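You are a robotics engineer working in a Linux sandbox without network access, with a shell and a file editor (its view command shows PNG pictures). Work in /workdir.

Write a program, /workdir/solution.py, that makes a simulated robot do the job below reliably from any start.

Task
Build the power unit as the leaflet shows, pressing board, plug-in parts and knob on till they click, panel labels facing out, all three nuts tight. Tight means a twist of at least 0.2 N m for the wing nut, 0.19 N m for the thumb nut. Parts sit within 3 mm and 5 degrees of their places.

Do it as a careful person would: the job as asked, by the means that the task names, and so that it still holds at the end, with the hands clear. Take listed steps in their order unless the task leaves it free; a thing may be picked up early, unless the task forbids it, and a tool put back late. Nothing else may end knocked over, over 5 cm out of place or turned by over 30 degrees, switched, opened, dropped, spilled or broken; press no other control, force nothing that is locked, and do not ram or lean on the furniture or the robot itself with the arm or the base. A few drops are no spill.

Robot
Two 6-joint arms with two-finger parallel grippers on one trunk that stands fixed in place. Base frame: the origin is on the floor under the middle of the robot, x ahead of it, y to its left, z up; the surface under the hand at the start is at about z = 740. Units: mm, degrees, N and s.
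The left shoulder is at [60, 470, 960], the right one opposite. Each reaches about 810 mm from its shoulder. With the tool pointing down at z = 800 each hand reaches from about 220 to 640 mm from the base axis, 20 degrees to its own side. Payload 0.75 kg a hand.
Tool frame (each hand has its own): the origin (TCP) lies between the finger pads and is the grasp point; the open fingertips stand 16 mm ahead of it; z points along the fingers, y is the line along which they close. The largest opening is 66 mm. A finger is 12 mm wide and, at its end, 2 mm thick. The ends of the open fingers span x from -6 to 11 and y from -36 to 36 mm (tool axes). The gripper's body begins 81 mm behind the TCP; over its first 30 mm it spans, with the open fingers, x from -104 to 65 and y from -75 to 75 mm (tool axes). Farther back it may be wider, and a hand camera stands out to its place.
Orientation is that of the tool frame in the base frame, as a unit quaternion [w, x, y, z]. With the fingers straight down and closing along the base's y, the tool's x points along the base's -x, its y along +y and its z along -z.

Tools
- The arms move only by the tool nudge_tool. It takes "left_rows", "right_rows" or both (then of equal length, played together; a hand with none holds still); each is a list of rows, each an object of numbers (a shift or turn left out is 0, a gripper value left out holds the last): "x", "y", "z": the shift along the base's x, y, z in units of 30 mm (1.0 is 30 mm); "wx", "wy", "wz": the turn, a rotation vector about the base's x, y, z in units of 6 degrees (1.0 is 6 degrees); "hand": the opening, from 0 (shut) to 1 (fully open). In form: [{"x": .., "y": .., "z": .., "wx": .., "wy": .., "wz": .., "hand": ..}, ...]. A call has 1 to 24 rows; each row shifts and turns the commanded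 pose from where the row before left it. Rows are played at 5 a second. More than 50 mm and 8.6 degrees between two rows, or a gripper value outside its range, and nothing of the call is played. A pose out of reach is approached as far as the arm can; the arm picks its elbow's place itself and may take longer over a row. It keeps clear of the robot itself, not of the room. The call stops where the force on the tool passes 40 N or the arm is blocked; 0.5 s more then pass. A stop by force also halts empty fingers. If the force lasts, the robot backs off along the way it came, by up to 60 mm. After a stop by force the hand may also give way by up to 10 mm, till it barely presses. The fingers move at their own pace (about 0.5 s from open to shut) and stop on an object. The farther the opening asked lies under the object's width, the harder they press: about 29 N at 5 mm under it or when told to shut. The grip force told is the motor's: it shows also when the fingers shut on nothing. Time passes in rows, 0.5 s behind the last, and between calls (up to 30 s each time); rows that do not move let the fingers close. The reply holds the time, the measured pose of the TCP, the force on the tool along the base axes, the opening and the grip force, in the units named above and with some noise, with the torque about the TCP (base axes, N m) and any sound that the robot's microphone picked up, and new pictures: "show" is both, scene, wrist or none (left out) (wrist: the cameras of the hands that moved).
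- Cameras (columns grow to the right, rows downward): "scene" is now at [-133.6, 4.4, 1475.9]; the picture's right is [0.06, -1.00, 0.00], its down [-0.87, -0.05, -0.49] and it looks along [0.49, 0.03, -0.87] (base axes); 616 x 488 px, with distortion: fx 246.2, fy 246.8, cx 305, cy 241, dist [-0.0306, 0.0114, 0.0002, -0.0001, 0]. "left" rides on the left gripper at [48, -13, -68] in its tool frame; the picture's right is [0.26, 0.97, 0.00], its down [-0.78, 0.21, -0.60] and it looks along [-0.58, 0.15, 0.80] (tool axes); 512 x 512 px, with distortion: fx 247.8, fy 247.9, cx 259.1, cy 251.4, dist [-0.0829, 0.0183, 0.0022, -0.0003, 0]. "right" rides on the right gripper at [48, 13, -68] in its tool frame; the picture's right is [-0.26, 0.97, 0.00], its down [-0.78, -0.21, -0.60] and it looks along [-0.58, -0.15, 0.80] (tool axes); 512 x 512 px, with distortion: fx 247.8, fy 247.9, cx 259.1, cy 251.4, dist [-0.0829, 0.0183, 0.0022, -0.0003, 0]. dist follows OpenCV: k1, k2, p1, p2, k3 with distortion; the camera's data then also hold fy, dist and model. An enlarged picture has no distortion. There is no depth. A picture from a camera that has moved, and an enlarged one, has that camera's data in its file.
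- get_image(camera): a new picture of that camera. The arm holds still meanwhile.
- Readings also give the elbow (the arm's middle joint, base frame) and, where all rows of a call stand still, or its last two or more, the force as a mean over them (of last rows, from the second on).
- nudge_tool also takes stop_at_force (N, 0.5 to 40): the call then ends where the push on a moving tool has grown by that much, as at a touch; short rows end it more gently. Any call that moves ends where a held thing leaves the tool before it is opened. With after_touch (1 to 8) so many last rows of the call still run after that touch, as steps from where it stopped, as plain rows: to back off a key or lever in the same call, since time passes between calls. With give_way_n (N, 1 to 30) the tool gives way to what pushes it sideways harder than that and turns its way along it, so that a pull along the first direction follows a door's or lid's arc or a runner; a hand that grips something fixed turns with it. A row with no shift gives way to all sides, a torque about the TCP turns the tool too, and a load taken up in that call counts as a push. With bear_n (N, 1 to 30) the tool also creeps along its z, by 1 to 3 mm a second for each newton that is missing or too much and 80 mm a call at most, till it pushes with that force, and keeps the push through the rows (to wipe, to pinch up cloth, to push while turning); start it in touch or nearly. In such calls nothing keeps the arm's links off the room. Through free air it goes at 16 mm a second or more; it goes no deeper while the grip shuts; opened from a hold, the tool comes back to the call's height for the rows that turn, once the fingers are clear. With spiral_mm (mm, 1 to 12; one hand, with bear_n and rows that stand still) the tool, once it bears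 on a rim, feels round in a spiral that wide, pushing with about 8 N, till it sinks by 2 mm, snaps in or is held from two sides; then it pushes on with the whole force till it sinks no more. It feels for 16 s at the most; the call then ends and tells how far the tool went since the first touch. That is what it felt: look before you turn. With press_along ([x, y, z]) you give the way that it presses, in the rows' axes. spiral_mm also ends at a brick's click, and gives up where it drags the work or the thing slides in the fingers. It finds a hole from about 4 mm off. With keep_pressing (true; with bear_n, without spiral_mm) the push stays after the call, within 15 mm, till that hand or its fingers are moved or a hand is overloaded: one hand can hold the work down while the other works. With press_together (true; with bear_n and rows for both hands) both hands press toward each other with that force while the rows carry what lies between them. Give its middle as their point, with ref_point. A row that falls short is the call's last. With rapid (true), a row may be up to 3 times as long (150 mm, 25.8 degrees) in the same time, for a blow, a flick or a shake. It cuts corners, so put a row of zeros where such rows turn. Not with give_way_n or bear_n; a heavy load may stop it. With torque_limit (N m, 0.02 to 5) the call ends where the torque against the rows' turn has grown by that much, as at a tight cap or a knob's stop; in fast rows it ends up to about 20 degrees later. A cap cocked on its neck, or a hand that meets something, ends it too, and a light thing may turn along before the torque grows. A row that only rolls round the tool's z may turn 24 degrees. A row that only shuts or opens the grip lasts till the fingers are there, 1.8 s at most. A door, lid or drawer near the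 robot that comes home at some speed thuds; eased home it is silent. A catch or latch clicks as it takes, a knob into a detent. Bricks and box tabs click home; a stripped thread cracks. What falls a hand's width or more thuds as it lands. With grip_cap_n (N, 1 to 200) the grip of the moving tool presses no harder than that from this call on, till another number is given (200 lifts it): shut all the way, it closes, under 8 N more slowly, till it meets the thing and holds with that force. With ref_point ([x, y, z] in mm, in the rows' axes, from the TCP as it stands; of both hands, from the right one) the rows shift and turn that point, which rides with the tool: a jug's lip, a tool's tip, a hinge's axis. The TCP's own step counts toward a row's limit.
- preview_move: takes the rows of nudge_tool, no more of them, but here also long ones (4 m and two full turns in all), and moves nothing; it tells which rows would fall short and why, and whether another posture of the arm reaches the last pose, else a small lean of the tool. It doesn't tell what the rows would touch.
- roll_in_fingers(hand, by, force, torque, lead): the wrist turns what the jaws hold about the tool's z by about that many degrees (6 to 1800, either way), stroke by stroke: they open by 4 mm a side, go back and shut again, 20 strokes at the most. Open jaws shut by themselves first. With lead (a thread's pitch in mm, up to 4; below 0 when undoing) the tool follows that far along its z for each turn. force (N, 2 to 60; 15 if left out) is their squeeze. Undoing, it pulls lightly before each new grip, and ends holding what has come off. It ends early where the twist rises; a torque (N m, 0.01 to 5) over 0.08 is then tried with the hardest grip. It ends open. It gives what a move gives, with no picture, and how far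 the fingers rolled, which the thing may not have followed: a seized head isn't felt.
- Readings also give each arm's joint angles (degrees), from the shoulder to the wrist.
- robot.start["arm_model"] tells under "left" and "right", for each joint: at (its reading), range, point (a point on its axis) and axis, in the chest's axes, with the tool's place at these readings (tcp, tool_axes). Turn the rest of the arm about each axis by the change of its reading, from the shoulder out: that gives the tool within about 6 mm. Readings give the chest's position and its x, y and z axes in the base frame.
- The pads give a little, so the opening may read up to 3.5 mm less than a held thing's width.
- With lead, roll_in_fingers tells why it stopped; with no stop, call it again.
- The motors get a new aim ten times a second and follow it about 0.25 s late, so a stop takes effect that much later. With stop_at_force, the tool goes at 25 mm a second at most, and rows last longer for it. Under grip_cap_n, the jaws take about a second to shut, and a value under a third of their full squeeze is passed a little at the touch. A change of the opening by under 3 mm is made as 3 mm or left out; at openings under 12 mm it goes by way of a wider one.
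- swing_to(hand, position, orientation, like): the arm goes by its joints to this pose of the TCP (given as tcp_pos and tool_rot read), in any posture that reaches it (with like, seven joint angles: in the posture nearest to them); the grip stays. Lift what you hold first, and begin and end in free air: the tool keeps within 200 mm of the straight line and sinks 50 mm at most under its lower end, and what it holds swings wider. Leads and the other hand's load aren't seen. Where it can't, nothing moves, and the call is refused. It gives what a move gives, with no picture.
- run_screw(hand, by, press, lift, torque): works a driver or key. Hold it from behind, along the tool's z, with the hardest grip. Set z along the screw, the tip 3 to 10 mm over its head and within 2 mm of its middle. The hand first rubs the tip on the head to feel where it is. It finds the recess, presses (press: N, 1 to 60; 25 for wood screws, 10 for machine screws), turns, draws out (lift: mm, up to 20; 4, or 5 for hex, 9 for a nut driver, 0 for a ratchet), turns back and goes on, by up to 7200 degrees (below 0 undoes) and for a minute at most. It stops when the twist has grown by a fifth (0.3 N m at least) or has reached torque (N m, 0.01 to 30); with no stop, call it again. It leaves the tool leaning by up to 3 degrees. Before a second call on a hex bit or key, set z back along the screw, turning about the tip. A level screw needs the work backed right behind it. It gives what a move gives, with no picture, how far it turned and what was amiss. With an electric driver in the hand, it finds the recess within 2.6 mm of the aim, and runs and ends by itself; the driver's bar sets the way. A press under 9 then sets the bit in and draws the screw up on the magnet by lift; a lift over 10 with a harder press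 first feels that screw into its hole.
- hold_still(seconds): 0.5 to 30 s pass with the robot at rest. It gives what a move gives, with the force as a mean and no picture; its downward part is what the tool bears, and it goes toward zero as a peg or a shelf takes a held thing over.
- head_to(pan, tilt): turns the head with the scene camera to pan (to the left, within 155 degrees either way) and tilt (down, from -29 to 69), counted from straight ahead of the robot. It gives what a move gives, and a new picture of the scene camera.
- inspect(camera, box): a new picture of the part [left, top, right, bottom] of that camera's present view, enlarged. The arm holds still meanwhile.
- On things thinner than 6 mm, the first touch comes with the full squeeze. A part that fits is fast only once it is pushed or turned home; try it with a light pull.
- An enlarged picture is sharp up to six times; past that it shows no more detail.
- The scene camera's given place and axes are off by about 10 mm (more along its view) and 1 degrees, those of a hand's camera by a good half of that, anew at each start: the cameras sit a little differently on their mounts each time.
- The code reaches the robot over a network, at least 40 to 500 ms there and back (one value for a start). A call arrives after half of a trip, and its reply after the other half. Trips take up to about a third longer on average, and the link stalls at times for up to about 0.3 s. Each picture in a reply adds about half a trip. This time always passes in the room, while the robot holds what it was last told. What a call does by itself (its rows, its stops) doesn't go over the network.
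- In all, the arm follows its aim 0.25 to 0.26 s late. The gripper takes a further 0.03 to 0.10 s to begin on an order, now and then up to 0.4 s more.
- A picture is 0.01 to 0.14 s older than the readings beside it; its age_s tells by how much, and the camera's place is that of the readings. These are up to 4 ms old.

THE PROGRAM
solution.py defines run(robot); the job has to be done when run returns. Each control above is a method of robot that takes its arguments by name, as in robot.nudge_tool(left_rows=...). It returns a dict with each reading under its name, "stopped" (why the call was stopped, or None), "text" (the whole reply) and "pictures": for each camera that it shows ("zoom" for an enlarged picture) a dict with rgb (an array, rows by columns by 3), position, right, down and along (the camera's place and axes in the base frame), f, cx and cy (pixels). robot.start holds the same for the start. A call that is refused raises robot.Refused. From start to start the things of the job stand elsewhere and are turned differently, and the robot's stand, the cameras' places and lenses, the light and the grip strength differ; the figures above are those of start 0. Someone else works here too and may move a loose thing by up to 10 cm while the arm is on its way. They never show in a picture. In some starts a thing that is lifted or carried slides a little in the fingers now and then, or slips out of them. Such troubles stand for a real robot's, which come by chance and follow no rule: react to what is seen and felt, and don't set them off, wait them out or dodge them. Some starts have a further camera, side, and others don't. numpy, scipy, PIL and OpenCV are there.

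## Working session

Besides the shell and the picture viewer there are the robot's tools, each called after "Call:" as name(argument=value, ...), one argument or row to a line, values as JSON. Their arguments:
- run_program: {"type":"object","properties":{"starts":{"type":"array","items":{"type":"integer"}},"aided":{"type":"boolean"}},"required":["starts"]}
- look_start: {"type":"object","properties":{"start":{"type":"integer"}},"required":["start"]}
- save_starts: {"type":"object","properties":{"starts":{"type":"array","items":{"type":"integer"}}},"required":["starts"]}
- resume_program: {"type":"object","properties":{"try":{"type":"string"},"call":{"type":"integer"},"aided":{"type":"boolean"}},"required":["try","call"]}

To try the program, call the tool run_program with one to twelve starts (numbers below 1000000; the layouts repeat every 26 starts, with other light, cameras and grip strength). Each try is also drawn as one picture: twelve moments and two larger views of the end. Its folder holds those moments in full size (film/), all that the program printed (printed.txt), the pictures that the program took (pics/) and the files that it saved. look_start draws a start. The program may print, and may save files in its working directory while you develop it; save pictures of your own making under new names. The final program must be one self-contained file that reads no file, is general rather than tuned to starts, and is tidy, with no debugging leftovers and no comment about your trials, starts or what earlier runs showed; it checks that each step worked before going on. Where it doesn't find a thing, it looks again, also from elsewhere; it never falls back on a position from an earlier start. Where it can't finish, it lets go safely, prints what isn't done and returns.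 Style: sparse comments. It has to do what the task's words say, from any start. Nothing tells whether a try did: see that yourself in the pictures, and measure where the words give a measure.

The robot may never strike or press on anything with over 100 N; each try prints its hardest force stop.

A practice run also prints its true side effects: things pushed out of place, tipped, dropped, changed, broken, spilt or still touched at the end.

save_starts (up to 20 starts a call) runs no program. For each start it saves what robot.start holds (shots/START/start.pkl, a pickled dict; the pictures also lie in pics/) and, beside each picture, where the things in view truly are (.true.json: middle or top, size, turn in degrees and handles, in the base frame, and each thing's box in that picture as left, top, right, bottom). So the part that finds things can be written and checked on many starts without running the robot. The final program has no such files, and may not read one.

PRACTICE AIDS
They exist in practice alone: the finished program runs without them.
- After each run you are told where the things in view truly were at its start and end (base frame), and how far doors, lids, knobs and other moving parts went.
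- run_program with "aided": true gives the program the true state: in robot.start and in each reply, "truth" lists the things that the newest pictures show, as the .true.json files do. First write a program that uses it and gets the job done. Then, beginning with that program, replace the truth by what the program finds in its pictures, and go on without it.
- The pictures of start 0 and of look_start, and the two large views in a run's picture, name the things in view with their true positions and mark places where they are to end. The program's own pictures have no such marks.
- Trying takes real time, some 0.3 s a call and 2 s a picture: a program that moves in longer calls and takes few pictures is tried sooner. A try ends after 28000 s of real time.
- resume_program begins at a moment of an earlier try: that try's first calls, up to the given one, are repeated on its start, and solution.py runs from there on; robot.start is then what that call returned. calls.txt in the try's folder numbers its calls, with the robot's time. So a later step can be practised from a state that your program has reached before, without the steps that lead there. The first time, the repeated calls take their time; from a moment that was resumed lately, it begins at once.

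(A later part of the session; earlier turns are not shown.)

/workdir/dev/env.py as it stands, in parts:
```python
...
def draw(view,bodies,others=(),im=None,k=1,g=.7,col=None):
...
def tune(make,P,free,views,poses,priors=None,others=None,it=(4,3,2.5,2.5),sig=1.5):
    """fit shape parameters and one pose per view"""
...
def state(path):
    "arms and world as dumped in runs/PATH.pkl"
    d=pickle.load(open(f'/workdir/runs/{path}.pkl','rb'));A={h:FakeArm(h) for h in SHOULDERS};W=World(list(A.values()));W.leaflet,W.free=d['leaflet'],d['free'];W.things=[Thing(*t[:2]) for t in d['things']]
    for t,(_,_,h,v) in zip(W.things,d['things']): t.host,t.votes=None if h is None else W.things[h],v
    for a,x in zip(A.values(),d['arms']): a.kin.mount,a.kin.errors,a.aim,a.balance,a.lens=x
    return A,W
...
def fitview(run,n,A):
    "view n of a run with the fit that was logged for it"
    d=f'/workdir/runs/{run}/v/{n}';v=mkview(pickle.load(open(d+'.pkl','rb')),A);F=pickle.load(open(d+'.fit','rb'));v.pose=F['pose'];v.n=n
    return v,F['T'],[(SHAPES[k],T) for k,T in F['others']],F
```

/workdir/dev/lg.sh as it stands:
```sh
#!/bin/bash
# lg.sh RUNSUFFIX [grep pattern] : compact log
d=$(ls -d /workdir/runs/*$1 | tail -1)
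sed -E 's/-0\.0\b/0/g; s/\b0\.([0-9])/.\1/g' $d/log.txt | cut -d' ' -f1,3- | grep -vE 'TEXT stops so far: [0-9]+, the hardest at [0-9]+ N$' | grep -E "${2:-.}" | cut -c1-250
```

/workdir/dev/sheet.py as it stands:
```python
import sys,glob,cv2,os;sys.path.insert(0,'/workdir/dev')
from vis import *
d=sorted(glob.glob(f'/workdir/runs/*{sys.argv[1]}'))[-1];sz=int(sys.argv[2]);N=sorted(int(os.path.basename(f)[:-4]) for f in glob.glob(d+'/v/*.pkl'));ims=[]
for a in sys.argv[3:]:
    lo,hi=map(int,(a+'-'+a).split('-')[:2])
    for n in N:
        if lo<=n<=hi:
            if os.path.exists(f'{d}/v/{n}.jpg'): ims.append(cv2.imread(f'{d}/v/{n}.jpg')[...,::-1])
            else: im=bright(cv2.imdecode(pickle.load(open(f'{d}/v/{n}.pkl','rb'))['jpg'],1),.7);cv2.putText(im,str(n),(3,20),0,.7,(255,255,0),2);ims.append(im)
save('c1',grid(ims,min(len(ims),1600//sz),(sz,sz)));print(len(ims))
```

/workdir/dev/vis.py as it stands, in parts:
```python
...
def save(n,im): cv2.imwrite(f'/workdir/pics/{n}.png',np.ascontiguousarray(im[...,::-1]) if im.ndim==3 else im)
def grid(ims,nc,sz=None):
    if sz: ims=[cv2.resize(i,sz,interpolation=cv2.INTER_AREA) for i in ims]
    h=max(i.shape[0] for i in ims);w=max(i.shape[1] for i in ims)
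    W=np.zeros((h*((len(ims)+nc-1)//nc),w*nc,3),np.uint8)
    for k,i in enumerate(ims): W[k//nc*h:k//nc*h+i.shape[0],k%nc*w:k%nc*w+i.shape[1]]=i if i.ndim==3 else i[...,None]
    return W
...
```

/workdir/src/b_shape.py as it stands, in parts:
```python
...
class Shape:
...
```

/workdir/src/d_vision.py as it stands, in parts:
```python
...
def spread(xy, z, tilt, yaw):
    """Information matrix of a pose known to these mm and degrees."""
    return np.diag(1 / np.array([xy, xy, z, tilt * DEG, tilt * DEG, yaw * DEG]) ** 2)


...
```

```bash
cd /workdir && cat src/h_find.py
```

```text
# ---------------------------------------------------------------- finding things by their colours

def likeness_table():
    """For each colour code, how much it looks like each colour of the palette in any shade."""
    look = (np.indices((32, 32, 32)).reshape(3, -1).T * 8 + 3.5) @ OPPONENT.T
    tint, own = look[:, None, 1:] / (look[:, None, :1] + 0.12), LOOKS[:, 1:] / (LOOKS[:, :1] + 0.12)
    strength = norm(own, axis=1)
    paler = ((tint - own) * unit(own)).sum(2)
    aside = norm(tint - own - paler[..., None] * unit(own), axis=2)
    shade = np.log(np.maximum(look[:, :1] + 0.1, 0.16) / (LOOKS[:, 0] + 0.1))
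    off = ((paler / (0.15 + 0.2 * np.maximum(strength - 0.4, 0))) ** 2 + (aside / (0.14 + 0.03 * strength)) ** 2
           + (np.maximum(abs(shade + 0.17) - 0.38, 0) / 0.15) ** 2)
    return np.float32(np.vstack([1 / (1 + (off / 2.5) ** 2), np.zeros(len(LOOKS))]))


LIKENESS = likeness_table()
HIDDEN = len(LIKENESS) - 1
SECOND_GUESSES = [[(20, 0), (-20, 0), (45, 0), (-45, 0), (90, 0)], [(180, 0), (0, -20), (0, 20), (0, -45), (0, 45), (180, 0)]]


def colour_codes(view):
    """The picture's colours, balanced by the blue of the bench, with the fingers hidden."""
    if view.codes is None:
        r, g, b = sample = np.float32(view.rgb[::4, ::4]).reshape(-1, 3).T + 1
        blue = (abs((b - r) / (b + r) - 0.25) < 0.12) & (abs(g - 0.45 * r - 0.55 * b) < 0.06 * g) & (g > 60)
        if blue.mean() > 0.06:
            view.arm.balance = np.float32(PALETTE["bench"] / np.median(sample[:, blue], 1))
        level = np.uint16(np.minimum(cv2.GaussianBlur(view.rgb, (0, 0), 0.6) * view.arm.balance, 255)) >> 3
        view.codes = np.where(finger_mask(view), level @ np.uint16([1024, 32, 1]), np.uint16(HIDDEN))
    return view.codes


def codes_at(view, codes, points):
    pixels = view.project(points)
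    u, v = np.moveaxis(np.clip(np.rint(pixels), 0, view.size - 1).astype(int), -1, 0)
    return np.where(view.inside(pixels, 1), codes[v, u], HIDDEN)


def pixels_on(view, shape, T, count, margin=0.0):
    corners = view.project(apply(T, shape.corners))
    low, high = (np.clip(c, 0, view.size - 1) for c in (corners.min(0) - margin, corners.max(0) + margin))
    step = max(1, int(np.sqrt(np.prod(high - low) / count)))
    return np.mgrid[int(low[0]):int(high[0]) + 1:step, int(low[1]):int(high[1]) + 1:step].reshape(2, -1).T


def agreement(views, shape, T, others=()):
    """The share of the shape's pixels that have its colours."""
    good, total = 0.0, 10.0
    for view in views:
        pixels = pixels_on(view, shape, T, 500)
        _, colour, _, who = cast([(shape, T), *others], view.pose[:3, 3], view.rays(pixels))
        codes = colour_codes(view)[pixels[:, 1], pixels[:, 0]]
        shown = (who == 0) & (codes != HIDDEN)
        good, total = good + LIKENESS[codes[shown], colour[shown]].sum(), total + shown.sum()
    return good / total


def evidence(view, shape, poses, others):
    """For each of several like poses, the area (sq mm) in which colours and edges speak for it alone."""
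    pixels = pixels_on(view, shape, poses[0], 9000, 4)
    scale, codes = view.scale(apply(poses[0], shape.middle)), colour_codes(view)[pixels[:, 1], pixels[:, 0]]
    colours = np.array([cast([(shape, T), *others], view.pose[:3, 3], view.rays(pixels))[1] for T in poses])
    telling = (colours != colours[0]).any(0)
    area = LIKENESS[codes[telling], colours[:, telling]].sum(1) * np.ptp(pixels, axis=0).prod() / len(pixels) / scale ** 2
    lines = [Outline(view, shape, T, [*others, *view.hand], 5000) for T in poses]
    places = [line.place(T)[0] for line, T in zip(lines, poses)]
    edges = np.zeros(len(poses))
    for k, (line, T) in enumerate(zip(lines, poses)):
        own = np.max([KDTree(other).query(places[k])[0] for other in places], 0) > max(0.6 * scale, 2.5)
        error, strength, _ = line.match(T, 4, 1, 3)
        edges[k] = (line.weight * own) @ (strength / (1 + (error / 2.5) ** 4) - 0.4) * 2.5 / scale
    log("evidence", area, edges)  #D
    return area + edges


def rests(shape, sides):
    """The poses in which the shape lies on z = 0 with one of these sides (x, y, z; X, Y, Z opposite) up."""
    poses, faces = [], ConvexHull(shape.corners).equations
    for side in sides:
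        up = np.eye(3)["xyz".index(side.lower())] * (1 if side.islower() else -1)
        face = faces[np.argmax((faces[:, :3] @ up) / (faces[:, :3] @ shape.middle + faces[:, 3]))]
        T = np.eye(4)
        if side != "z":
            T[:3, :3] = Rotation.align_vectors(UP, -face[:3])[0].as_matrix()
            T[:3, 3] = -np.r_[apply(T, shape.middle)[:2], apply(T, shape.corners)[:, 2].min()]
        poses.append(T)
    return poses


def disk(radius):
    return cv2.getStructuringElement(cv2.MORPH_ELLIPSE, (2 * radius + 1,) * 2)


def grown(mask, cells):
    return (cv2.dilate if cells > 0 else cv2.erode)(np.uint8(mask), disk(abs(cells))) > 0


class Finder:
    """Searches a set of views for things that lie on the bench."""

    CELLS = np.moveaxis(np.mgrid[140:900:4, -700:1000:4], 0, -1).astype(float)

    def __init__(self, views):
        self.views, self.known, self.sweeps = views, [], {}
        self.codes = [colour_codes(view).copy() for view in views]
        self.random = np.random.default_rng(0)
        share, seen = self.sweep(0, LIKENESS[:, COLOUR["bench"]])
        self.bare = (share > 0.45) & (seen > 0.3)

    def bench(self):
        """The cells of the bench, and those of them that large things cover or hide."""
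        _, labels, stats, _ = cv2.connectedComponentsWithStats(cv2.morphologyEx(np.uint8(self.bare), cv2.MORPH_OPEN, disk(2)))
        open_top, top = np.uint8(labels == 1 + stats[1:, 4].argmax()), np.zeros(labels.shape, np.uint8)
        cv2.fillConvexPoly(top, cv2.convexHull(cv2.findNonZero(open_top)), 1)
        return top > 0, open_top > 0

    def covered(self):
        """The cells under the things that are explained."""
        eye = np.array([500, 150, 1e5])
        points = np.c_[self.CELLS.reshape(-1, 2), np.full(self.CELLS.size // 2, BENCH)]
        return cast(self.known, eye, unit(points - eye))[3].reshape(self.bare.shape) >= 0

    def sweep(self, z, table):
        """For each cell of the plane z over the bench, the mean of the table over the views that show it."""
        if z not in self.sweeps:
            points, layers = np.dstack([self.CELLS, np.full(self.CELLS.shape[:2], BENCH + z)]).reshape(-1, 3), []
            for view in self.views:
                pixels, to = view.project(points), points - view.pose[:3, 3]
                cells = np.flatnonzero(view.inside(pixels, 1) & (-to[:, 2] > 0.45 * norm(to, axis=1)))
                weight = np.minimum(-to[cells, 2] / norm(to[cells], axis=1) ** 2 * 400, 1.5)
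                layers.append((cells, np.int32(np.rint(pixels[cells]) @ (1, view.size[0])), np.float32(weight)))
            self.sweeps[z] = layers
        total, seen = np.zeros((2, self.CELLS.size // 2), np.float32)
        for codes, (cells, pixels, weight) in zip(self.codes, self.sweeps[z]):
            codes = codes.ravel()[pixels]
            total[cells] += weight * table[codes]
            seen[cells] += weight * (codes != HIDDEN)
        return (total / (seen + 0.3)).reshape(self.CELLS.shape[:2]), seen.reshape(self.CELLS.shape[:2])

    def explain(self, shape, T, wholly=False):
        """Hides the pixels that this thing accounts for."""
        self.known.append((shape, T))
        for view, codes in zip(self.views, self.codes):
            v, u = np.mgrid[1.5:view.size[1]:4, 1.5:view.size[0]:4]
            _, colour, _, who = cast([(shape, T)], view.pose[:3, 3], view.rays(np.c_[u.ravel(), v.ravel()]))
            for c in np.unique(colour[who == 0]):
                area = cv2.dilate(np.uint8((who == 0) & (colour == c)).reshape(u.shape), np.ones((3, 3)))
                area = cv2.resize(area, tuple(view.size), interpolation=cv2.INTER_NEAREST) > 0
                codes[area] = np.where(wholly | (LIKENESS[codes[area], c] > 0.15), HIDDEN, codes[area])

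    def best_views(self, shape, T, count):
        points = apply(T, shape.middle + np.vstack([np.eye(3), -np.eye(3)]) * (shape.high - shape.low) * 0.35)
        worth = [np.mean(codes_at(view, codes, points) != HIDDEN) ** 2 * view.scale(points.mean(0))
                 for view, codes in zip(self.views, self.codes)]
        return [i for i in np.argsort(worth)[:-count - 1:-1] if worth[i] > 0.25 * max(worth)]

    def peaks(self, shape, points, colours, area, count):
        shares = np.bincount(colours, minlength=len(LOOKS)) / len(colours)
        share = self.sweep(int(np.clip(round(np.median(points[:, 2]) / 8), 0, 10)) * 8,
                           (LIKENESS * np.sqrt(shares / shares.max())).max(1))[0] * area
        size = np.sqrt(points[:, :2].std(0).prod()) / 4
        heat = cv2.GaussianBlur(share, (0, 0), size) - 0.7 * cv2.GaussianBlur(share, (0, 0), 2.5 * size)
        if shape.radius < 50:
            heat *= np.minimum(2 * cv2.GaussianBlur(np.float32(self.bare), (0, 0), 0.35 * shape.radius), 1) ** 2
        least = max(0.3 * heat.max(), 0.02)
        while count and heat.max() > least:
            peak = self.CELLS.reshape(-1, 2)[heat.argmax()]
            heat[norm(self.CELLS - peak, axis=2) < 1.2 * shape.radius] = 0
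            count -= 1
            yield peak

    def lay(self, shape, rest, surface, peak):
        """The place and turn near the peak in which the surface's colours are matched best."""
        points, normals, colours = surface
        middle = np.r_[points[:, :2].mean(0), 0]
        chosen = self.best_views(shape, shift(np.r_[peak, BENCH] - middle) @ rest, 7)
        weights = np.bincount(colours)[colours] ** -0.3
        wide = np.array([0.2 * shape.radius + 2] * 2 + [0.4])
        tries = np.c_[peak + wide[:2] * self.random.normal(size=(300, 2)) * 0.6, np.linspace(0, 2 * np.pi, 300)]
        for narrow in (0.5, 0.3, 0.15, 0.07, 0):
            R = Rotation.from_rotvec(tries[:, 2:] * UP).as_matrix().transpose(0, 2, 1)
            world = (points - middle) @ R + np.c_[tries[:, :2], np.full(len(R), BENCH)][:, None]
            good, total = 0.0, 0.2 * weights.sum()
            for i in chosen:
                codes = codes_at(self.views[i], self.codes[i], world)
                facing = weights * (((normals @ R) * (self.views[i].pose[:3, 3] - world)).sum(2) > 20)
                good += (LIKENESS[codes, colours] * facing).sum(1)
                total += (np.where(codes == HIDDEN, 0.15, 1) * facing).sum(1)
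            score = good / total + np.zeros(len(tries))
            best = tries[np.argsort(-score)[:12]]
            tries = np.repeat(best, 10, 0) + narrow * wide * self.random.normal(size=(120, 3))
            tries[::10] = best
        return score.max(), shift(*best[0, :2], BENCH) @ rz(best[0, 2]) @ shift(-middle) @ rest

    def surface(self, shape, rest):
        found = []
        for a in np.arange(5) * 72 * DEG + 0.3:
            eye = 1000 * np.array([np.cos(a), np.sin(a), 1.3])
            rays = unit(apply(rest, self.random.uniform(shape.low - 3, shape.high + 3, (45, 3))) - eye)
            depth, colour, normal, who = cast([(shape, rest)], eye, rays)
            found.append((eye + rays[who == 0] * depth[who == 0, None], normal[who == 0], colour[who == 0]))
        return [np.concatenate(x) for x in zip(*found)]

    def find(self, shape, lying, area):
        """Fits of the shape in different cells of the area, the best first."""
        laid, found, count = [], [], 8 if shape.radius < 50 else 4
        for rest in lying:
            surface = self.surface(shape, rest)
            laid += [self.lay(shape, rest, surface, peak) for peak in self.peaks(shape, surface[0], surface[2], area, count)]
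        laid.sort(key=lambda x: -x[0])
        fits = [self.refine(shape, T) for score, T in laid[:count] if score > 0.6 * laid[0][0]]
        fits.sort(key=lambda f: -f.score)
        if fits and (shape.radius > 70 or fits[0].score < 0.6):
            for yaw, along in SECOND_GUESSES[int(shape.radius > 70)]:
                T = about(apply(fits[0].pose, shape.middle), rz(yaw * DEG)) @ fits[0].pose @ shift(along, 0, 0)
                fits[0] = max(fits[0], self.refine(shape, T), key=lambda f: f.score)
        for f in fits:
            if all(norm(apply(f.pose, shape.middle) - apply(g.pose, shape.middle)) > 15 for g in found):
                found.append(f)
        return found

    def refine(self, shape, T, prior=spread(15, 1.5, 0.3, 20)):
        views = [self.views[i] for i in self.best_views(shape, T, 4)]
        f = fit(views, shape, T, prior, self.known, catch=3 + shape.radius / 15, count=250)
        f.score = float(np.sqrt(f.score * agreement(views, shape, f.pose, self.known)))
        return f


def find_leaflet(views, matches):
    """The leaflet's pose, from the leaning plane on which most of the matched features lie."""
    T, (i, j) = np.array([view.pose for view in views]), matches[:, :2].T.astype(int)
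    a, b = np.einsum("nij,nj->ni", T[i, :3, :3], matches[:, 2:5]), np.einsum("nij,nj->ni", T[j, :3, :3], matches[:, 5:])
    base, normal = T[j, :3, 3] - T[i, :3, 3], np.cross(a, b)
    points = T[i, :3, 3] + a * ((np.cross(base, b) * normal).sum(1) / (norm(normal, axis=1) ** 2 + 1e-9))[:, None]
    points = points[(abs((unit(normal) * base).sum(1)) < 1.5) & (norm(normal, axis=1) > 0.15)
                    & (abs(points - (700, 150, BENCH + 180)) < (300, 600, 160)).all(1)] - BENCH * UP
    best = []
    for yaw in np.arange(-45, 45, 0.5) * DEG:
        p = apply(rz(-yaw), points)
        p[:, 0] -= p[:, 2] / np.tan(LEAFLET_LEAN)
        near = abs(p[:, None, 0] - p[:, 0]) < 3
        if near.sum(1).max(initial=0) > len(best):
            best, facing = p[near[near.sum(1).argmax()]], yaw
    if len(best) > 30:
        return rz(facing) @ shift(best[:, 0].mean(), np.percentile(best[:, 1], (1, 99)).mean(), BENCH)
```

```bash
cd /workdir && dev/lg.sh 042_start14 'wing|TROUBLE|search|examine' | head -30 | cut -c1-200; cat dev/w2.py dev/top.py; grep -n -A14 'def wing_nut_solids' src/c_parts.py; grep -n -A8 '^PALETTE' src/*.py; grep -n '^def ' dev/env.py dev/vis.py
```

```text
56 wing  67
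189 #### STATE 4 wing nut
189 == pick wing nut 1.10 right 34 .81
192 sight wing nut .87 .57 526 [0 .4 -1.3 .1 .2 -1.6]
210 == pick wing nut .00 left 34 .81
213 sight wing nut .01 .09 539 [.4 .5 0 0 .0 .8]
213 !!! TROUBLE the wing nut is not where it was
222 search wing nut [(.66, 207, -131, 748), (.65, 204, 18, 744), (.53, 197, -84, 747)]
232 examine wing nut .40 [208.2 -130.0 743.4] [.1 -2.2 -9.7]
242 examine wing nut .43 [206.0 18.9 742.8] [.0 -8.2 -5.7]
251 search wing nut [(.55, 206, -141, 741), (.53, 201, -190, 749), (.52, 205, -161, 745), (.5, 203, -234, 746)]
261 examine wing nut .45 [204.8 -141.0 740.1] [-2.8 -6.0 -7.5]
271 examine wing nut .48 [202.9 -184.1 743.1] [.0 .3 -10.0]
271 !!! TROUBLE the wing nut or its place is out of reach
272 !!! TROUBLE the wing nut or its place is out of reach
273 !!! TROUBLE the wing nut or its place is out of reach
274 !!! TROUBLE the wing nut or its place is out of reach
<run_path>.Trouble: wing nut or its place is out of reach
exec(open('/workdir/dev/env.py').read())
def against_truth(W,s):
    TR=truth(s%26);txt=''
    for t in W.things:
        c=t.middle;m=[x for k,x in TR.items() if t.name in k and (t.name!='transformer' or 'ring' in k)]
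        if m:
            x=min(m,key=lambda x:norm(c-x['centre']));e=norm(c-x['centre']);y=wrap(heading(t.pose[:,0])-x['yaw']*DEG)/DEG
            if e>4: txt+=f' {t.name}!{e:.0f}'
            if t.shape.radius>70 and abs(y)>3: txt+=f' {t.name}!yaw{y:.0f}'
    return txt
if __name__=='__main__':
  for a in sys.argv[1:]:
    if a.isdigit(): s=int(a);A,V=survey_data(s)
    else: s=int(a.split('start')[1]);A,V=run_views(a)
    for h,x in A.items(): x.kin=Kinematics(h)
    for v in V: v.arm.locate(v)
    W=World(list(A.values()));t0=time.process_time();W.learn(V);t1=time.process_time();NOTES.clear();m=W.recognise(V,LANDMARKS+SUNDRIES)
    print(s,round(t1-t0),round(time.process_time()-t1),m,' '.join(NOTES),'|',against_truth(W,s))
    pickle.dump(({h:(x.kin.mount,x.kin.errors) for h,x in A.items()},[(t.name,t.pose) for t in W.things],W.leaflet,W.free),open(f'/workdir/dev/W{s%26}.pkl','wb'))
exec(open('/workdir/dev/env.py').read())
def topview(W,extra=(),k=2):
    X,Y=np.mgrid[860:140:-k,820:-480:-k];P=np.stack([X,Y,X*0+741],-1).reshape(-1,3);eye=np.array([500,150,1e5])
    _,c,_,who=cast(W.bodies()+[(SHAPES['leaflet'],W.leaflet)]+list(extra),eye,unit(P-eye));im=np.uint8(list(PALETTE.values()))[c].reshape(*X.shape,3)
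    im[(who.reshape(X.shape)<0)&~W.free[cells_of(P)].reshape(X.shape)]=(90,0,90)
    for S in SHOULDERS.values():
        for r in(575,700): cv2.circle(im,(int((820-S[1])/k),int((860-S[0])/k)),int(r/k),(255,255,0),1)
    return im
if __name__=='__main__': save('c1',grid([lab(topview(load_world(int(s)),k=2.6),s) for s in sys.argv[1:]],3))
87:def wing_nut_solids():
88-    wing = prism([(6.3, 1), (17, 5.1), (17, 14), (10.1, 14), (6.3, 9)], -1.9, 1.9, "metal")
89-    return [rod(7.1, 0, 9, "metal"), spot(circle(3.35), 9, "grey"),
90-            wing.at(rx(90 * DEG)), wing.at(rz(np.pi) @ rx(90 * DEG))]
91-
92-
93-def fuse_solids():
94-    cap = [rod(7.07, 15.5, 25.1, "metal", "bs"), rod(7.07, 25.1, 25.6, "metal", "ts", r_top=6.6)]
95-    along_z = [rod(7, -15.5, 15.5, "white", "s"), *cap, *[s.at(rx(np.pi)) for s in cap]]
96-    return [s.at(shift(0, 0, 7.1) @ ry(90 * DEG)) for s in along_z]
97-
98-
99-def panel_solids(colour, prints):
100-    plate = prism([(-121, 0), (121, 0), (124, 3), (124, 61.5), (-124, 61.5), (-124, 3)], -1, 1, colour)
101-    return [s.at(rx(90 * DEG)) for s in (plate, *prints)]
src/b_shape.py:5:PALETTE = dict(
src/b_shape.py-6-    bench=(110, 140, 170), black=(42, 42, 44), white=(205, 203, 195), metal=(170, 170, 170),
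src/b_shape.py-7-    grey=(122, 124, 124), teal=(45, 110, 125), pcb=(40, 100, 50), cream=(200, 190, 165),
src/b_shape.py-8-    pink=(210, 125, 145), yellow=(203, 170, 48), copper=(146, 77, 32), navy=(42, 55, 117),
src/b_shape.py-9-    red=(208, 55, 47), green=(58, 152, 88), orange=(226, 126, 40), brass=(161, 136, 60),
src/b_shape.py-10-    ink=(65, 65, 65), finger=(40, 40, 40))
src/b_shape.py-11-COLOUR = {name: i for i, name in enumerate(PALETTE)}
src/b_shape.py-12-OPPONENT = np.array([[0.4, 0.4, 0.2], [1.3, -1.3, 0], [0.65, 0.65, -1.3]], np.float32) / 255
src/b_shape.py-13-LOOKS = np.array(list(PALETTE.values()), np.float32) @ OPPONENT.T
dev/env.py:6:def draw(view,bodies,others=(),im=None,k=1,g=.7,col=None):
dev/env.py:15:def lab(im,t):
dev/env.py:17:def ortho(views,poses,x0,x1,y0,y1,z,k=6,step=10,g=.8):
dev/env.py:28:def tune(make,P,free,views,poses,priors=None,others=None,it=(4,3,2.5,2.5),sig=1.5):
dev/env.py:52:def truth(s):
dev/env.py:56:def readpose(r,h):
dev/env.py:61:def mkview(l,A):
dev/env.py:64:def packview(v,**k): return dict(side=v.arm.side,jpg=cv2.imencode('.png',v.rgb)[1],f=v.f,c=v.c,read=v.read,q=v.q,width=v.width,**k)
dev/env.py:65:def survey_data(s):
dev/env.py:72:def closeups():
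dev/env.py:77:def run_views(suffix,lo=0,hi=55,A=None):
dev/env.py:83:def note(*a): NOTES.extend(a)
dev/env.py:84:def log(*a): pass
dev/env.py:85:def snap(*a): pass
dev/env.py:86:def load_world(s,A=None):
dev/env.py:90:def checkpoint(*a): pass
dev/env.py:91:def state(path):
dev/env.py:97:def wrap(a): return (a+np.pi)%(2*np.pi)-np.pi
dev/env.py:98:def fitview(run,n,A):
dev/vis.py:2:def stitch(pics,F=None):
dev/vis.py:13:def save(n,im): cv2.imwrite(f'/workdir/pics/{n}.png',np.ascontiguousarray(im[...,::-1]) if im.ndim==3 else im)
dev/vis.py:14:def grid(ims,nc,sz=None):
dev/vis.py:20:def bright(im,g=.6): return (255*(im/255.)**g).astype(np.uint8)
dev/vis.py:21:def project(c,P):
dev/vis.py:27:def plot(series,title='',sz=(520,330),line=False):
```

```bash
cd /workdir && dev/lg.sh 042_start14 . | awk '$1>=189 && $1<=222' | cut -c1-150; python3 dev/sheet.py 042_start14 400 196-222
```

```text
189 sight disc .85 .90 660 [-.1 .9 0 -.1 .2 -.8]
189 check [.6 .3 -.6 -.1 .0 0] 
189 #### STATE 4 wing nut
189 == pick wing nut 1.10 right 34 .81
192 sight wing nut .87 .57 526 [0 .4 -1.3 .1 .2 -1.6]
196 at [.4 .5 .3 0 .0 .2]
197 grip 32.50 33.30
199 held .80 551 [-.2 .3 .4 -.1 0 0] 32.50
199 put 1.07 False [280.0 -28.0 740.0]
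201 held .80 559 [0 .0 0 0 -.1 0] 32.50
207 down [.0 -.8 -.3 .1 .0 0]
210 == pick wing nut .00 left 34 .81
213 sight wing nut .01 .09 539 [.4 .5 0 0 .0 .8]
213 !!! TROUBLE the wing nut is not where it was
222 search wing nut [(.66, 207, -131, 748), (.65, 204, 18, 744), (.53, 197, -84, 747)]
6
```

View /workdir/pics/c1.png

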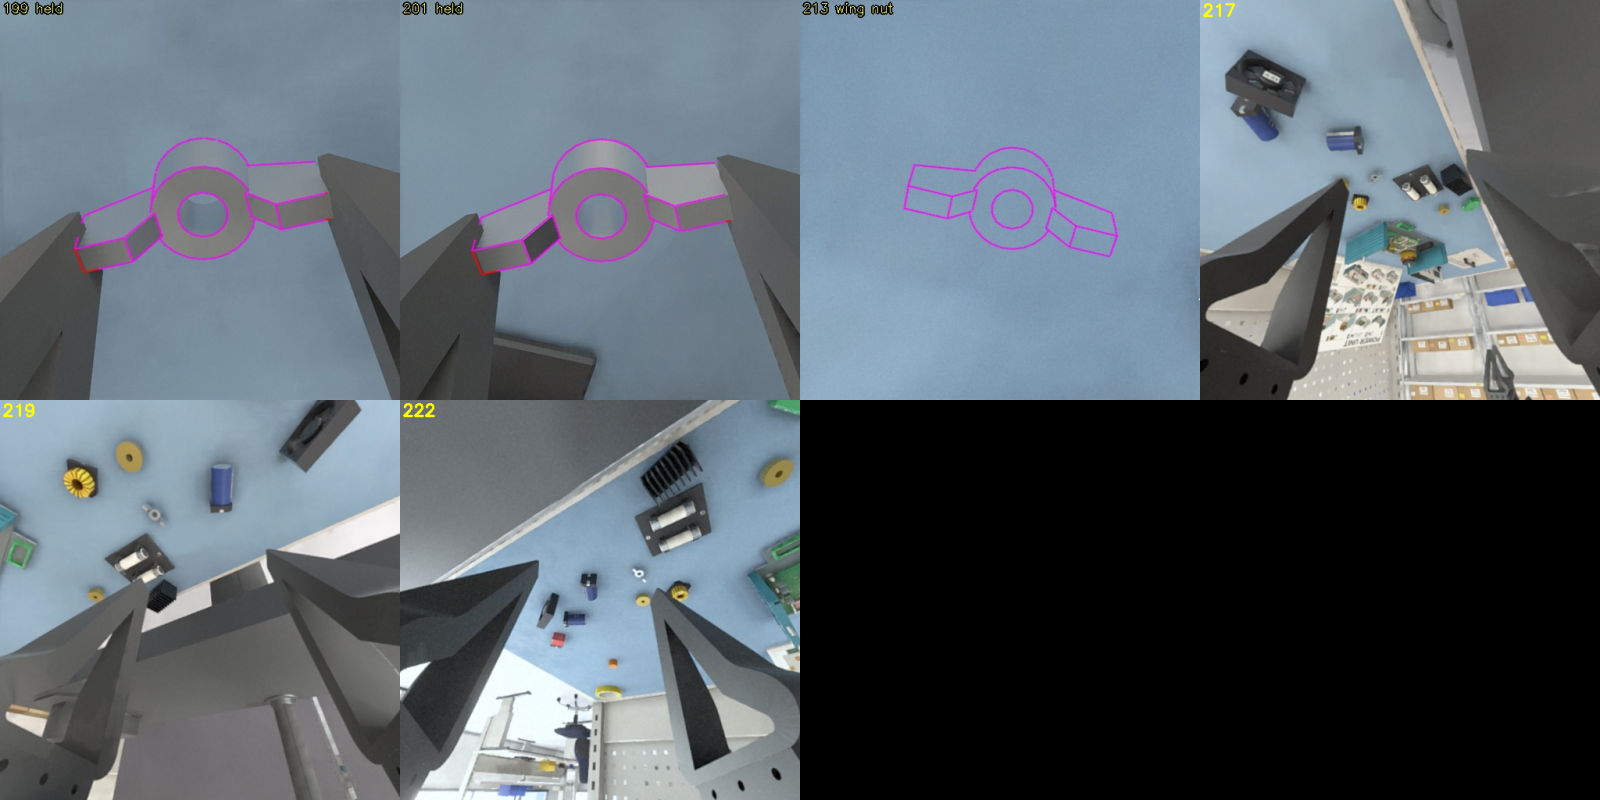

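```bash
cd /workdir && cat src/j_plan.py; sed -n 77,105p dev/env.py; cat dev/p5.py; dev/lg.sh 042_start122 'sight thumb|pick thumb' | tail -7; dev/lg.sh 042_start123 . | awk '$1>=928 && $1<=940' | cut -c1-120; python3 dev/sheet.py 042_start122 266 1156-1166 1188; cp pics/c1.png pics/c2.png;  python3 dev/sheet.py 042_start123 266 921-931 941; python3 -c "
import cv2,numpy as np
a,b=cv2.imread('pics/c2.png'),cv2.imread('pics/c1.png');w=max(a.shape[1],b.shape[1]);cv2.imwrite('pics/c1.png',np.vstack([np.pad(x,((0,0),(0,w-x.shape[1]),(0,0))) for x in(a,b)]))"
```

```text
# ---------------------------------------------------------------- planning

ROBOT = Shape([block(0, 180, -700, 1000, 0, 100, "grey")])
LEAFLET_STAIRS = Shape([block(x, 220, -222, 222, 0, (x + 6) * np.tan(LEAFLET_LEAN), "white") for x in range(-4, 150, 6)])


def within_reach(cells, reach):
    return np.min([norm(cells - shoulder[:2], axis=-1) for shoulder in SHOULDERS.values()], 0) < reach


class Relief:
    """Heights over the bench in cells of 1 mm, widened by 10 mm and, for fine checks, by 2 mm."""

    CORNER = np.array([0, -750, BENCH])

    def __init__(self, bodies):
        self.maps = np.zeros((2, 1800, 1050), np.uint8)
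        solids = [apply(T, np.vstack([s.bottom, s.top])) - self.CORNER for shape, T in bodies for s in shape.solids]
        for p in sorted(solids, key=lambda p: p[:, 2].max()):
            outline, height = cv2.convexHull(np.int32(p[:, :2] * 8)), int(np.clip(p[:, 2].max() + 0.8, 1, 255))
            for layer, margin in zip(self.maps, (10, 2)):
                cv2.fillConvexPoly(layer, outline, height, shift=3)
                cv2.polylines(layer, [outline], True, height, 2 * margin, shift=3)

    def height(self, points, fine=False):
        x, y = np.moveaxis(np.clip(points[..., :2] - self.CORNER[:2] + 0.5, 0, (1049, 1799)).astype(int), -1, 0)
        height = self.maps[np.int8(fine), y, x]
        return np.where(height == 255, 1000.0, height)

    def lift(self, points, fine=False):
        """How far the points have to rise to be clear."""
        return (BENCH + self.height(points, fine) - points[..., 2]).max(-1)

    def pinch(self, tools, widths, fine=False):
        """The same for the hand; its body is given more room than its fingers."""
        points = hand_at(widths, fine)
        body = HAND_POINTS[fine][1][:, 1] == 0
        return self.lift(posed(tools, points) - np.where(body, 7, 1)[:, None] * UP, fine & ~body)


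def grasp_costs(arms, relief, poses, grasps, widths, tight, askew=0.15):
    """The cost of holding a part at each pose, with each arm, by each grasp."""
    table = np.full((len(poses), len(arms), len(grasps)), np.inf, np.float32)
    up = poses[:, 2, :3] @ grasps[:, :3, :3]
    pairs = np.argwhere((abs(up[..., 1]) < askew) & (up[..., 2] < -np.cos(61 * DEG + askew / 2)))
    for k in range(0, len(pairs), 1500):
        g, p = pairs[k:k + 1500].T
        tools = poses[p] @ grasps[g]
        cost = np.array([arm.kin.strain(tools) for arm in arms]).T
        near = np.isfinite(cost).any(1)
        g, p, tools, cost = g[near], p[near], tools[near], cost[near]
        extra = np.where(relief.pinch(tools, widths[g] + 6) > 0, np.inf, 0)
        if tight:
            i = np.flatnonzero(extra)
            for room, price in ((5, 0.3), (10, 0.1)):
                extra[i[relief.pinch(tools[i], widths[g[i]] + room, True) < 0]] = price
        tilt = np.arccos(np.clip(-tools[:, 2, 2], -1, 1))
        extra += 0.3 * tilt + 1.2 * tilt ** 2 + 15 * np.maximum(tilt - 53 * DEG, 0)
        table[p, :, g] = cost + (extra + 5 * tools[:, 2, 1] ** 2)[:, None]
    return table


def cells_of(points):
    x, y = np.moveaxis(np.rint((points[..., :2] - Finder.CELLS[0, 0]) / 4).astype(int), -1, 0)
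    return np.clip(x, 0, Finder.CELLS.shape[0] - 1), np.clip(y, 0, Finder.CELLS.shape[1] - 1)


def room_in(free):
    """Each cell's distance from the nearest one that is not free."""
    return 4 * cv2.distanceTransform(np.uint8(free), cv2.DIST_L2, 5)


def meets(footprints, things):
    """Whether each of the things is in the way of each set of points."""
    return np.array([norm((footprints - thing.middle)[..., :2], axis=-1).min(-1) < thing.shape.radius + 12
                     for thing in things]).reshape(len(things), *footprints.shape[:-2])


def dragged(pose, stud, way, length):
    """The unit's poses as it is pulled along by a stud, about every 10 mm."""
    poses, steps, gyration = [pose], int(abs(length) / 10.01) + 1, 110
    for _ in range(steps):
        lever = np.cross(UP, poses[-1][:3, :3] @ stud) / gyration
        slip = way - lever * (lever @ way) / (1 + lever @ lever)
        poses.append(moved(poses[-1], length / steps * np.r_[slip, 0, 0, lever @ slip / gyration]))
    return np.array(poses)


Pick = namedtuple("Pick", "cost arm approach grasp width")
Pull = namedtuple("Pull", "cost arm tool move blockers poses")


class Route:
    """The cheapest ways for a part to its goal, with stops on the bench to change hand or grip."""

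    def __init__(self, arms, kind, relief, goals):
        self.arms, self.kind, self.relief, self.goals = arms, kind, relief, goals
        self.stops, self.worth = np.zeros((0, len(kind.same), 4, 4)), np.zeros(0)
        self.ahead = 3 * (self.costs(goals, kind.grasps, kind.widths, True).min(0, initial=np.inf) + kind.prices)

    def costs(self, *how):
        return grasp_costs(self.arms, self.relief, *how)

    def add_stops(self, free, rests, near, crowd=()):
        """Lets the part be set down in the free cells, rather near these points and away from the crowd.
        With no goal, it stays there."""
        kind, cells = self.kind, Finder.CELLS
        room = room_in(free & (self.relief.height(cells, True) == 0))
        turned = np.array([rz(2 * np.pi * k / YAWS) @ rest for rest in rests
                           for k in range(YAWS // len(kind.same) if abs(rest[2, 2]) > 0.9 else YAWS)])
        detour = sum(norm(cells - point[:2], axis=2) ** 2 for point in near) ** 0.5
        merit = np.minimum(room, kind.shape.radius + 35) - 0.06 * detour
        between = np.clip(700 - np.max([norm(cells - at[:2], axis=2) for at in SHOULDERS.values()], 0), 0, 110)
        merit[(room < np.sort(kind.shape.high - kind.shape.low)[1] / 2 + 7) | ~within_reach(cells, 620)] = -np.inf
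        stops, prices = [], []
        for bonus in cycle((between, 0)):
            if merit.max() == -np.inf or len(stops) >= 30 * len(turned):
                break
            spot = np.unravel_index((merit + bonus).argmax(), merit.shape)
            merit[norm(cells - cells[spot], axis=2) < (20 if kind.shape.radius > 70 else 45)] = -np.inf
            poses = shift(*cells[spot], BENCH) @ turned
            gaps, crowding = room[cells_of(posed(poses, kind.hull))].min(1), meets(posed(poses, kind.hull), crowd).sum(0)
            stops += list(poses[gaps > 7])
            prices += list(0.8 + 4 / gaps[gaps > 7] + 1.5 * crowding[gaps > 7] + detour[spot] / 3000)
        self.stops = np.reshape(stops, (-1, 1, 4, 4)) @ kind.same
        table = self.costs(self.stops.reshape(-1, 4, 4), kind.grasps, kind.widths, False)
        table = table.reshape(*self.stops.shape[:2], *table.shape[1:]).min(1) + kind.prices
        onward = self.ahead if len(self.goals) else 0
        for _ in range(5):
            self.worth = prices + (table + onward).min((1, 2))
            np.minimum(self.ahead, (table + self.worth[:, None, None]).min(0, initial=np.inf), out=self.ahead)

    def pick(self, pose):
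        """The best way to begin from this pose. If need be, the fingers meet the part higher up, or askew and turn it."""
        kind, best = self.kind, Pick(np.inf, None, None, None, 0)
        for lift, a in product((0, 3), np.array([0, 12, -12, 24, -24, 33, -33]) * DEG):
            if best.cost > self.ahead.min() + 2 + 4 * abs(a) + lift:
                turned = raised(about(apply(pose, kind.shape.middle), rz(a)) @ pose, lift)
                across = kind.widths / np.cos(a) + 16 * np.tan(abs(a))
                total = (self.costs(turned @ kind.same, kind.grasps, across, True, 0.45) + self.ahead
                         + np.where(across < 61, 4 * abs(a) + lift, np.inf))
                s, arm, g = np.unravel_index(total.argmin(), total.shape)
                grasp = kind.same[s] @ kind.grasps[g]
                if total.min() < best.cost:
                    best = Pick(total.min(), self.arms[arm], inv(pose) @ turned @ grasp, grasp, kind.widths[g])
        return best

    def put(self, arm, grasp, width):
        """The cost of the best pose for the part held so, that pose, and whether it is the goal."""
        a, stops, worth = self.arms.index(arm), self.stops.reshape(-1, 4, 4), np.repeat(self.worth, len(self.kind.same))
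        held, total = (grasp[None], np.array([width])), np.inf
        for grace in (0, 2, 5):
            total = np.minimum(total, 0.4 * grace + np.r_[3 * self.costs(raised(self.goals, min(grace, 2)), *held, True, 0.3)[:, a, 0],
                                                          self.costs(raised(stops, grace), *held, False, 0.4)[:, a, 0] + worth, np.inf])
        best = total.argmin()
        return total[best], np.concatenate([self.goals, stops, [np.eye(4)]])[best], best < len(self.goals)
def run_views(suffix,lo=0,hi=55,A=None):
    d=sorted(glob.glob(f'/workdir/runs/*{suffix}'))[-1];A=A or {h:FakeArm(h) for h in SHOULDERS};V=[]
    for n in sorted(int(os.path.basename(f)[:-4]) for f in glob.glob(d+'/v/*.pkl')):
        if lo<=n<=hi: V.append(mkview(pickle.load(open(f'{d}/v/{n}.pkl','rb')),A));V[-1].n=n
    return A,V
NOTES=[]
def note(*a): NOTES.extend(a)
def log(*a): pass
def snap(*a): pass
def load_world(s,A=None):
    C,TH,lf,fr=pickle.load(open(f'/workdir/dev/W{s}.pkl','rb'));A=A or [FakeArm(h) for h in SHOULDERS]
    for a in A: a.kin.mount,a.kin.errors=C[a.side]
    W=World(A);W.things=[Thing(n,T) for n,T in TH];W.leaflet,W.free=lf,fr;return W
def checkpoint(*a): pass
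def state(path):
    "arms and world as dumped in runs/PATH.pkl"
    d=pickle.load(open(f'/workdir/runs/{path}.pkl','rb'));A={h:FakeArm(h) for h in SHOULDERS};W=World(list(A.values()));W.leaflet,W.free=d['leaflet'],d['free'];W.things=[Thing(*t[:2]) for t in d['things']]
    for t,(_,_,h,v) in zip(W.things,d['things']): t.host,t.votes=None if h is None else W.things[h],v
    for a,x in zip(A.values(),d['arms']): a.kin.mount,a.kin.errors,a.aim,a.balance,a.lens=x
    return A,W
def wrap(a): return (a+np.pi)%(2*np.pi)-np.pi
def fitview(run,n,A):
    "view n of a run with the fit that was logged for it"
    d=f'/workdir/runs/{run}/v/{n}';v=mkview(pickle.load(open(d+'.pkl','rb')),A);F=pickle.load(open(d+'.fit','rb'));v.pose=F['pose'];v.n=n
    return v,F['T'],[(SHAPES[k],T) for k,T in F['others']],F
# routes for every rest of every kind
exec(open('/workdir/dev/env.py').read())
tl=lambda T:round(np.arccos(min(1,-T[2,2]))/DEG/10)
W=load_world(int(sys.argv[1]));rng=np.random.default_rng(1)
for i,site in enumerate(STEPS):
    host=W.named(site.host);t=[t for t in W.things if t.name==site.part and not t.host][0]
    if i not in(7,11,19):
      for rest in t.kind.rests[1:]:
        o=[]
        for tw in t.kind.twins[:2]:
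            t.pose=shift(450,-200,BENCH)@rz(rng.uniform(0,6.3))@rest@tw;t0=time.time();r=W.route(t,site,W.loose(t));s=''
            for k in range(6):
                c,a,AP,G,w=r.pick(t.pose)
                if a is None: s+='XXX';break
                c2,P,fin=r.put(a,G,w);s+=('%.1f '%c if not k else '')+f'{a.side[0].upper()}{w:.0f}:{tl(t.pose@G)}>{tl(P@G)} ';t.pose=P
                if fin: break
            o.append(s+'(%.1fs)'%(time.time()-t0))
        print(t.name,rest[2,:3].round(2),' | '.join(o))
    t.host,t.local=host,site.pose
1133 sight thumb nut .82 .69 494 [-.6 .3 -.5 .0 -.1 -1.8]
1163 == pick thumb nut 3.07 left 25.50 41.02
1166 sight thumb nut .42 .83 413 [.4 .0 2.4 -.8 -.1 .1]
1185 == pick thumb nut 3.05 left 25.50 41.52
1188 sight thumb nut .41 .83 413 [.7 .1 2.1 17.2 -39.6 -.5]
1207 == pick thumb nut 3.01 left 25.50 41.16
1210 sight thumb nut .42 .82 409 [.5 .7 2.3 22.9 -51.6 -.2]
928 examine fuse .86 [292.6 -64.2 751.2] [.0 0 10.0]
928 == pick fuse .60 left 14 .82
931 sight fuse .95 .92 383 [.1 -.7 -.2 -.1 .0 .1]
935 at [-.5 .2 1.4 .5 .1 .5]
936 grip 18.60 27.00
937 !!! TROUBLE a poor grip on the fuse
939 == pick fuse .61 left 14 .81
5
6
```

View /workdir/pics/c1.png

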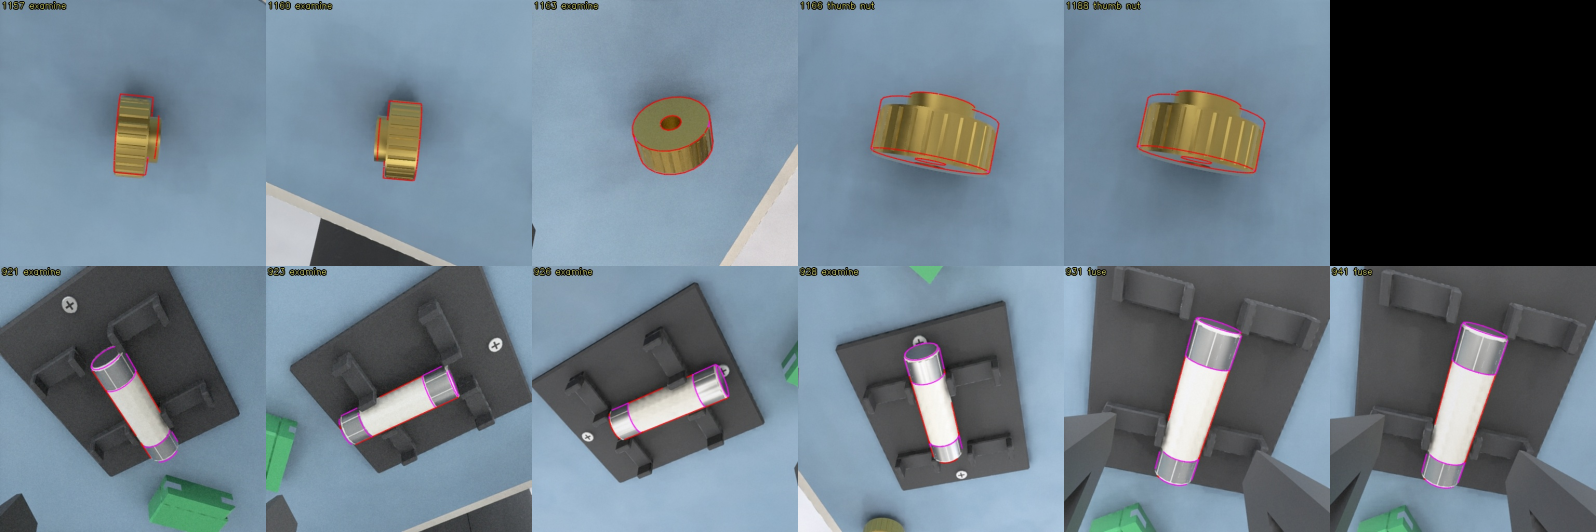

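```bash
cd /workdir && sed -n 28,51p dev/env.py; grep -n -B2 -A12 'def strain' src/e_arm.py; for r in 1 3 5 9 11 13 20; do dev/lg.sh 042_start$r ' at \[|twist|STATE' | awk -v r=$r '/STATE/{s=$4} / at /{if(pk>.17&&s>=18)printf "%s: %s pk %s; ",r,at,pk; at=$3" "$4" "$5; pk=0} /twist/{if($3>pk)pk=$3} END{printf "%s: %s pk %s\n",r,at,pk}'; done
```

```text
def tune(make,P,free,views,poses,priors=None,others=None,it=(4,3,2.5,2.5),sig=1.5):
    """fit shape parameters and one pose per view"""
    P=dict(P);poses=list(poses);p0=list(poses);P0=dict(P)
    for width in it:
        sh=make(P);alt=[make({**P,k:P[k]+.01}) for k in free];n=len(free);N=n+6*len(views)
        H=np.zeros((N,N));g=np.zeros(N);sc=[]
        H[:n,:n]=np.eye(n)/sig**2;g[:n]=[(P0[k]-P[k])/sig**2 for k in free]
        for i,(v,T) in enumerate(zip(views,poses)):
            o=Outline(v,sh,T,others[i] if others else getattr(v,'hand',()),2500);s=slice(n+6*i,n+6*i+6)
            pr=spread(30,30,10,10) if priors is None else priors
            H[s,s]+=pr;g[s]+=pr@offset(T,p0[i])
            if len(o)<10: continue
            e,st,J=o.match(T,int(width+1),1,.7*width);A=np.zeros((len(e),N));A[:,s]=J
            for j,a in enumerate(alt):
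                dp=((a.a-sh.a)[o.edge]*(1-o.along[:,None])+(a.b-sh.b)[o.edge]*o.along[:,None])/.01
                A[:,j]=((dp@T[:3,:3].T)*J[:,:3]).sum(1)
            w=o.weight*st/(1+(e/(.5*width))**2)**2*.3
            H+=(A*w[:,None]).T@A;g+=A.T@(w*e);sc.append(o.weight@(st/(1+(e/1.5)**4))/o.weight.sum())
        d=np.linalg.solve(H,g)
        for j,k in enumerate(free): P[k]+=d[j]
        poses=[moved(T,d[n+6*i:n+6*i+6]) for i,T in enumerate(poses)]
    sd=np.sqrt(np.diag(np.linalg.inv(H)))
    print('scores',np.array(sc));print(', '.join(f'{k}={P[k]:.2f}'+('?' if sd[j]>.3 else '') for j,k in enumerate(free)))
    return P,poses
91-        return q + self.errors[12:18] - self.bent(q)
92-
93:    def strain(self, tools):
94-        """How awkward it is to come down on these poses; infinite out of reach, and higher where the arm has failed."""
95-        q, above = self.rough_joints(tools), self.rough_joints(raised(tools, 60))
96-        elbow, pitch = np.moveaxis(np.minimum(q, above)[..., (2, 4)], -1, 0) / DEG
97-        room = np.minimum(slack(q), slack(above)) / DEG
98-        cost = ((np.maximum(55 - elbow, 0) / 25) ** 3 + (np.maximum(35 - pitch, 0) / 30) ** 2
99-                + np.maximum(6 - room, 0) / 20 + np.maximum(elbow - 120, 0) / 50 + 0.01 * q[..., 5] ** 2)
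100-        for T in self.shunned:
101-            cost += np.exp(-(((tools - T)[..., :3, :] / (0.4, 0.4, 0.4, 50)) ** 2).sum((-1, -2)))
102-        return np.where(room > 0, cost, np.inf)
103-
104-    def camera(self, q):
105-        """The camera's pose, and its motion per error."""
1: [0 0 -.1 pk .32; 1: [-1.2 -.2 -.3 pk .28
3: [.2 -.1 .4 pk .29; 3: [.4 -1.1 -.8 pk .25; 3: [.2 .3 -.4 pk .28
5: [.5 -.1 -1.4 pk .32; 5: [.0 -.3 -.5 pk .27
9: [.6 .5 .4 pk .31; 9: [-1.0 -.6 -2.2 pk .20; 9: [-.1 -.5 -.9 pk .26
11: [0 -.3 -.2 pk .28; 11: [.4 -.4 -.5 pk .28
13: [-.2 .1 -.2 pk .27; 13: [.6 -.6 .9 pk .23; 13: [-.6 0 -.6 pk .25; 13: [.0 .3 -.6 pk .24
20: [.1 .3 -1.2 pk .31; 20: [-1.1 .1 -1.1 pk .23
```

```bash
cd /workdir && cat > dev/t1.py <<'E'
exec(open('/workdir/dev/env.py').read())
st=sorted(glob.glob('/workdir/runs/042_start122/state*.pkl'),key=lambda p:int(p.split('state')[-1][:-4]))[-2]
A,W=state(st[len('/workdir/runs/'):-4]);V=[];P=[]
for f in sorted(glob.glob('/workdir/runs/042_start122/v/1[12]??.fit')):
    v,T,o,F=fitview('042_start122',int(f.split('/')[-1][:-4]),A)
    if F['name']=='thumb nut' and v.n<1190: V.append(v);P.append(T)
mk=lambda p:Shape([rod(p['r0'],0,p['z0'],"brass","b"),rod(p['r1'],p['z0'],p['z1'],"brass"),rod(p['rh'],-.05,p['z1']+.05,"ink","bt")])
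p=dict(r0=7,z0=4,r1=12.6,z1=14,rh=3.35)
for _ in range(2): p,P=tune(mk,p,['r0','z0','z1','rh'],V,P,spread(3,3,2,5),it=(8,6,4,3,2.5))
save('c1',grid([draw(v,[(mk(p),T)]) for v,T in zip(V,P)][:8],4,(330,330)))
E
python3 dev/t1.py
```

```text
scores [0.83 0.68 0.75 0.91 0.78 0.74 0.56 0.78 0.91 0.78 0.73 0.58]
r0=7.51, z0=3.99, z1=13.81, rh=3.36
scores [0.84 0.68 0.75 0.91 0.79 0.74 0.6  0.77 0.91 0.76 0.74 0.58]
r0=7.51, z0=3.95, z1=13.73, rh=3.36
```

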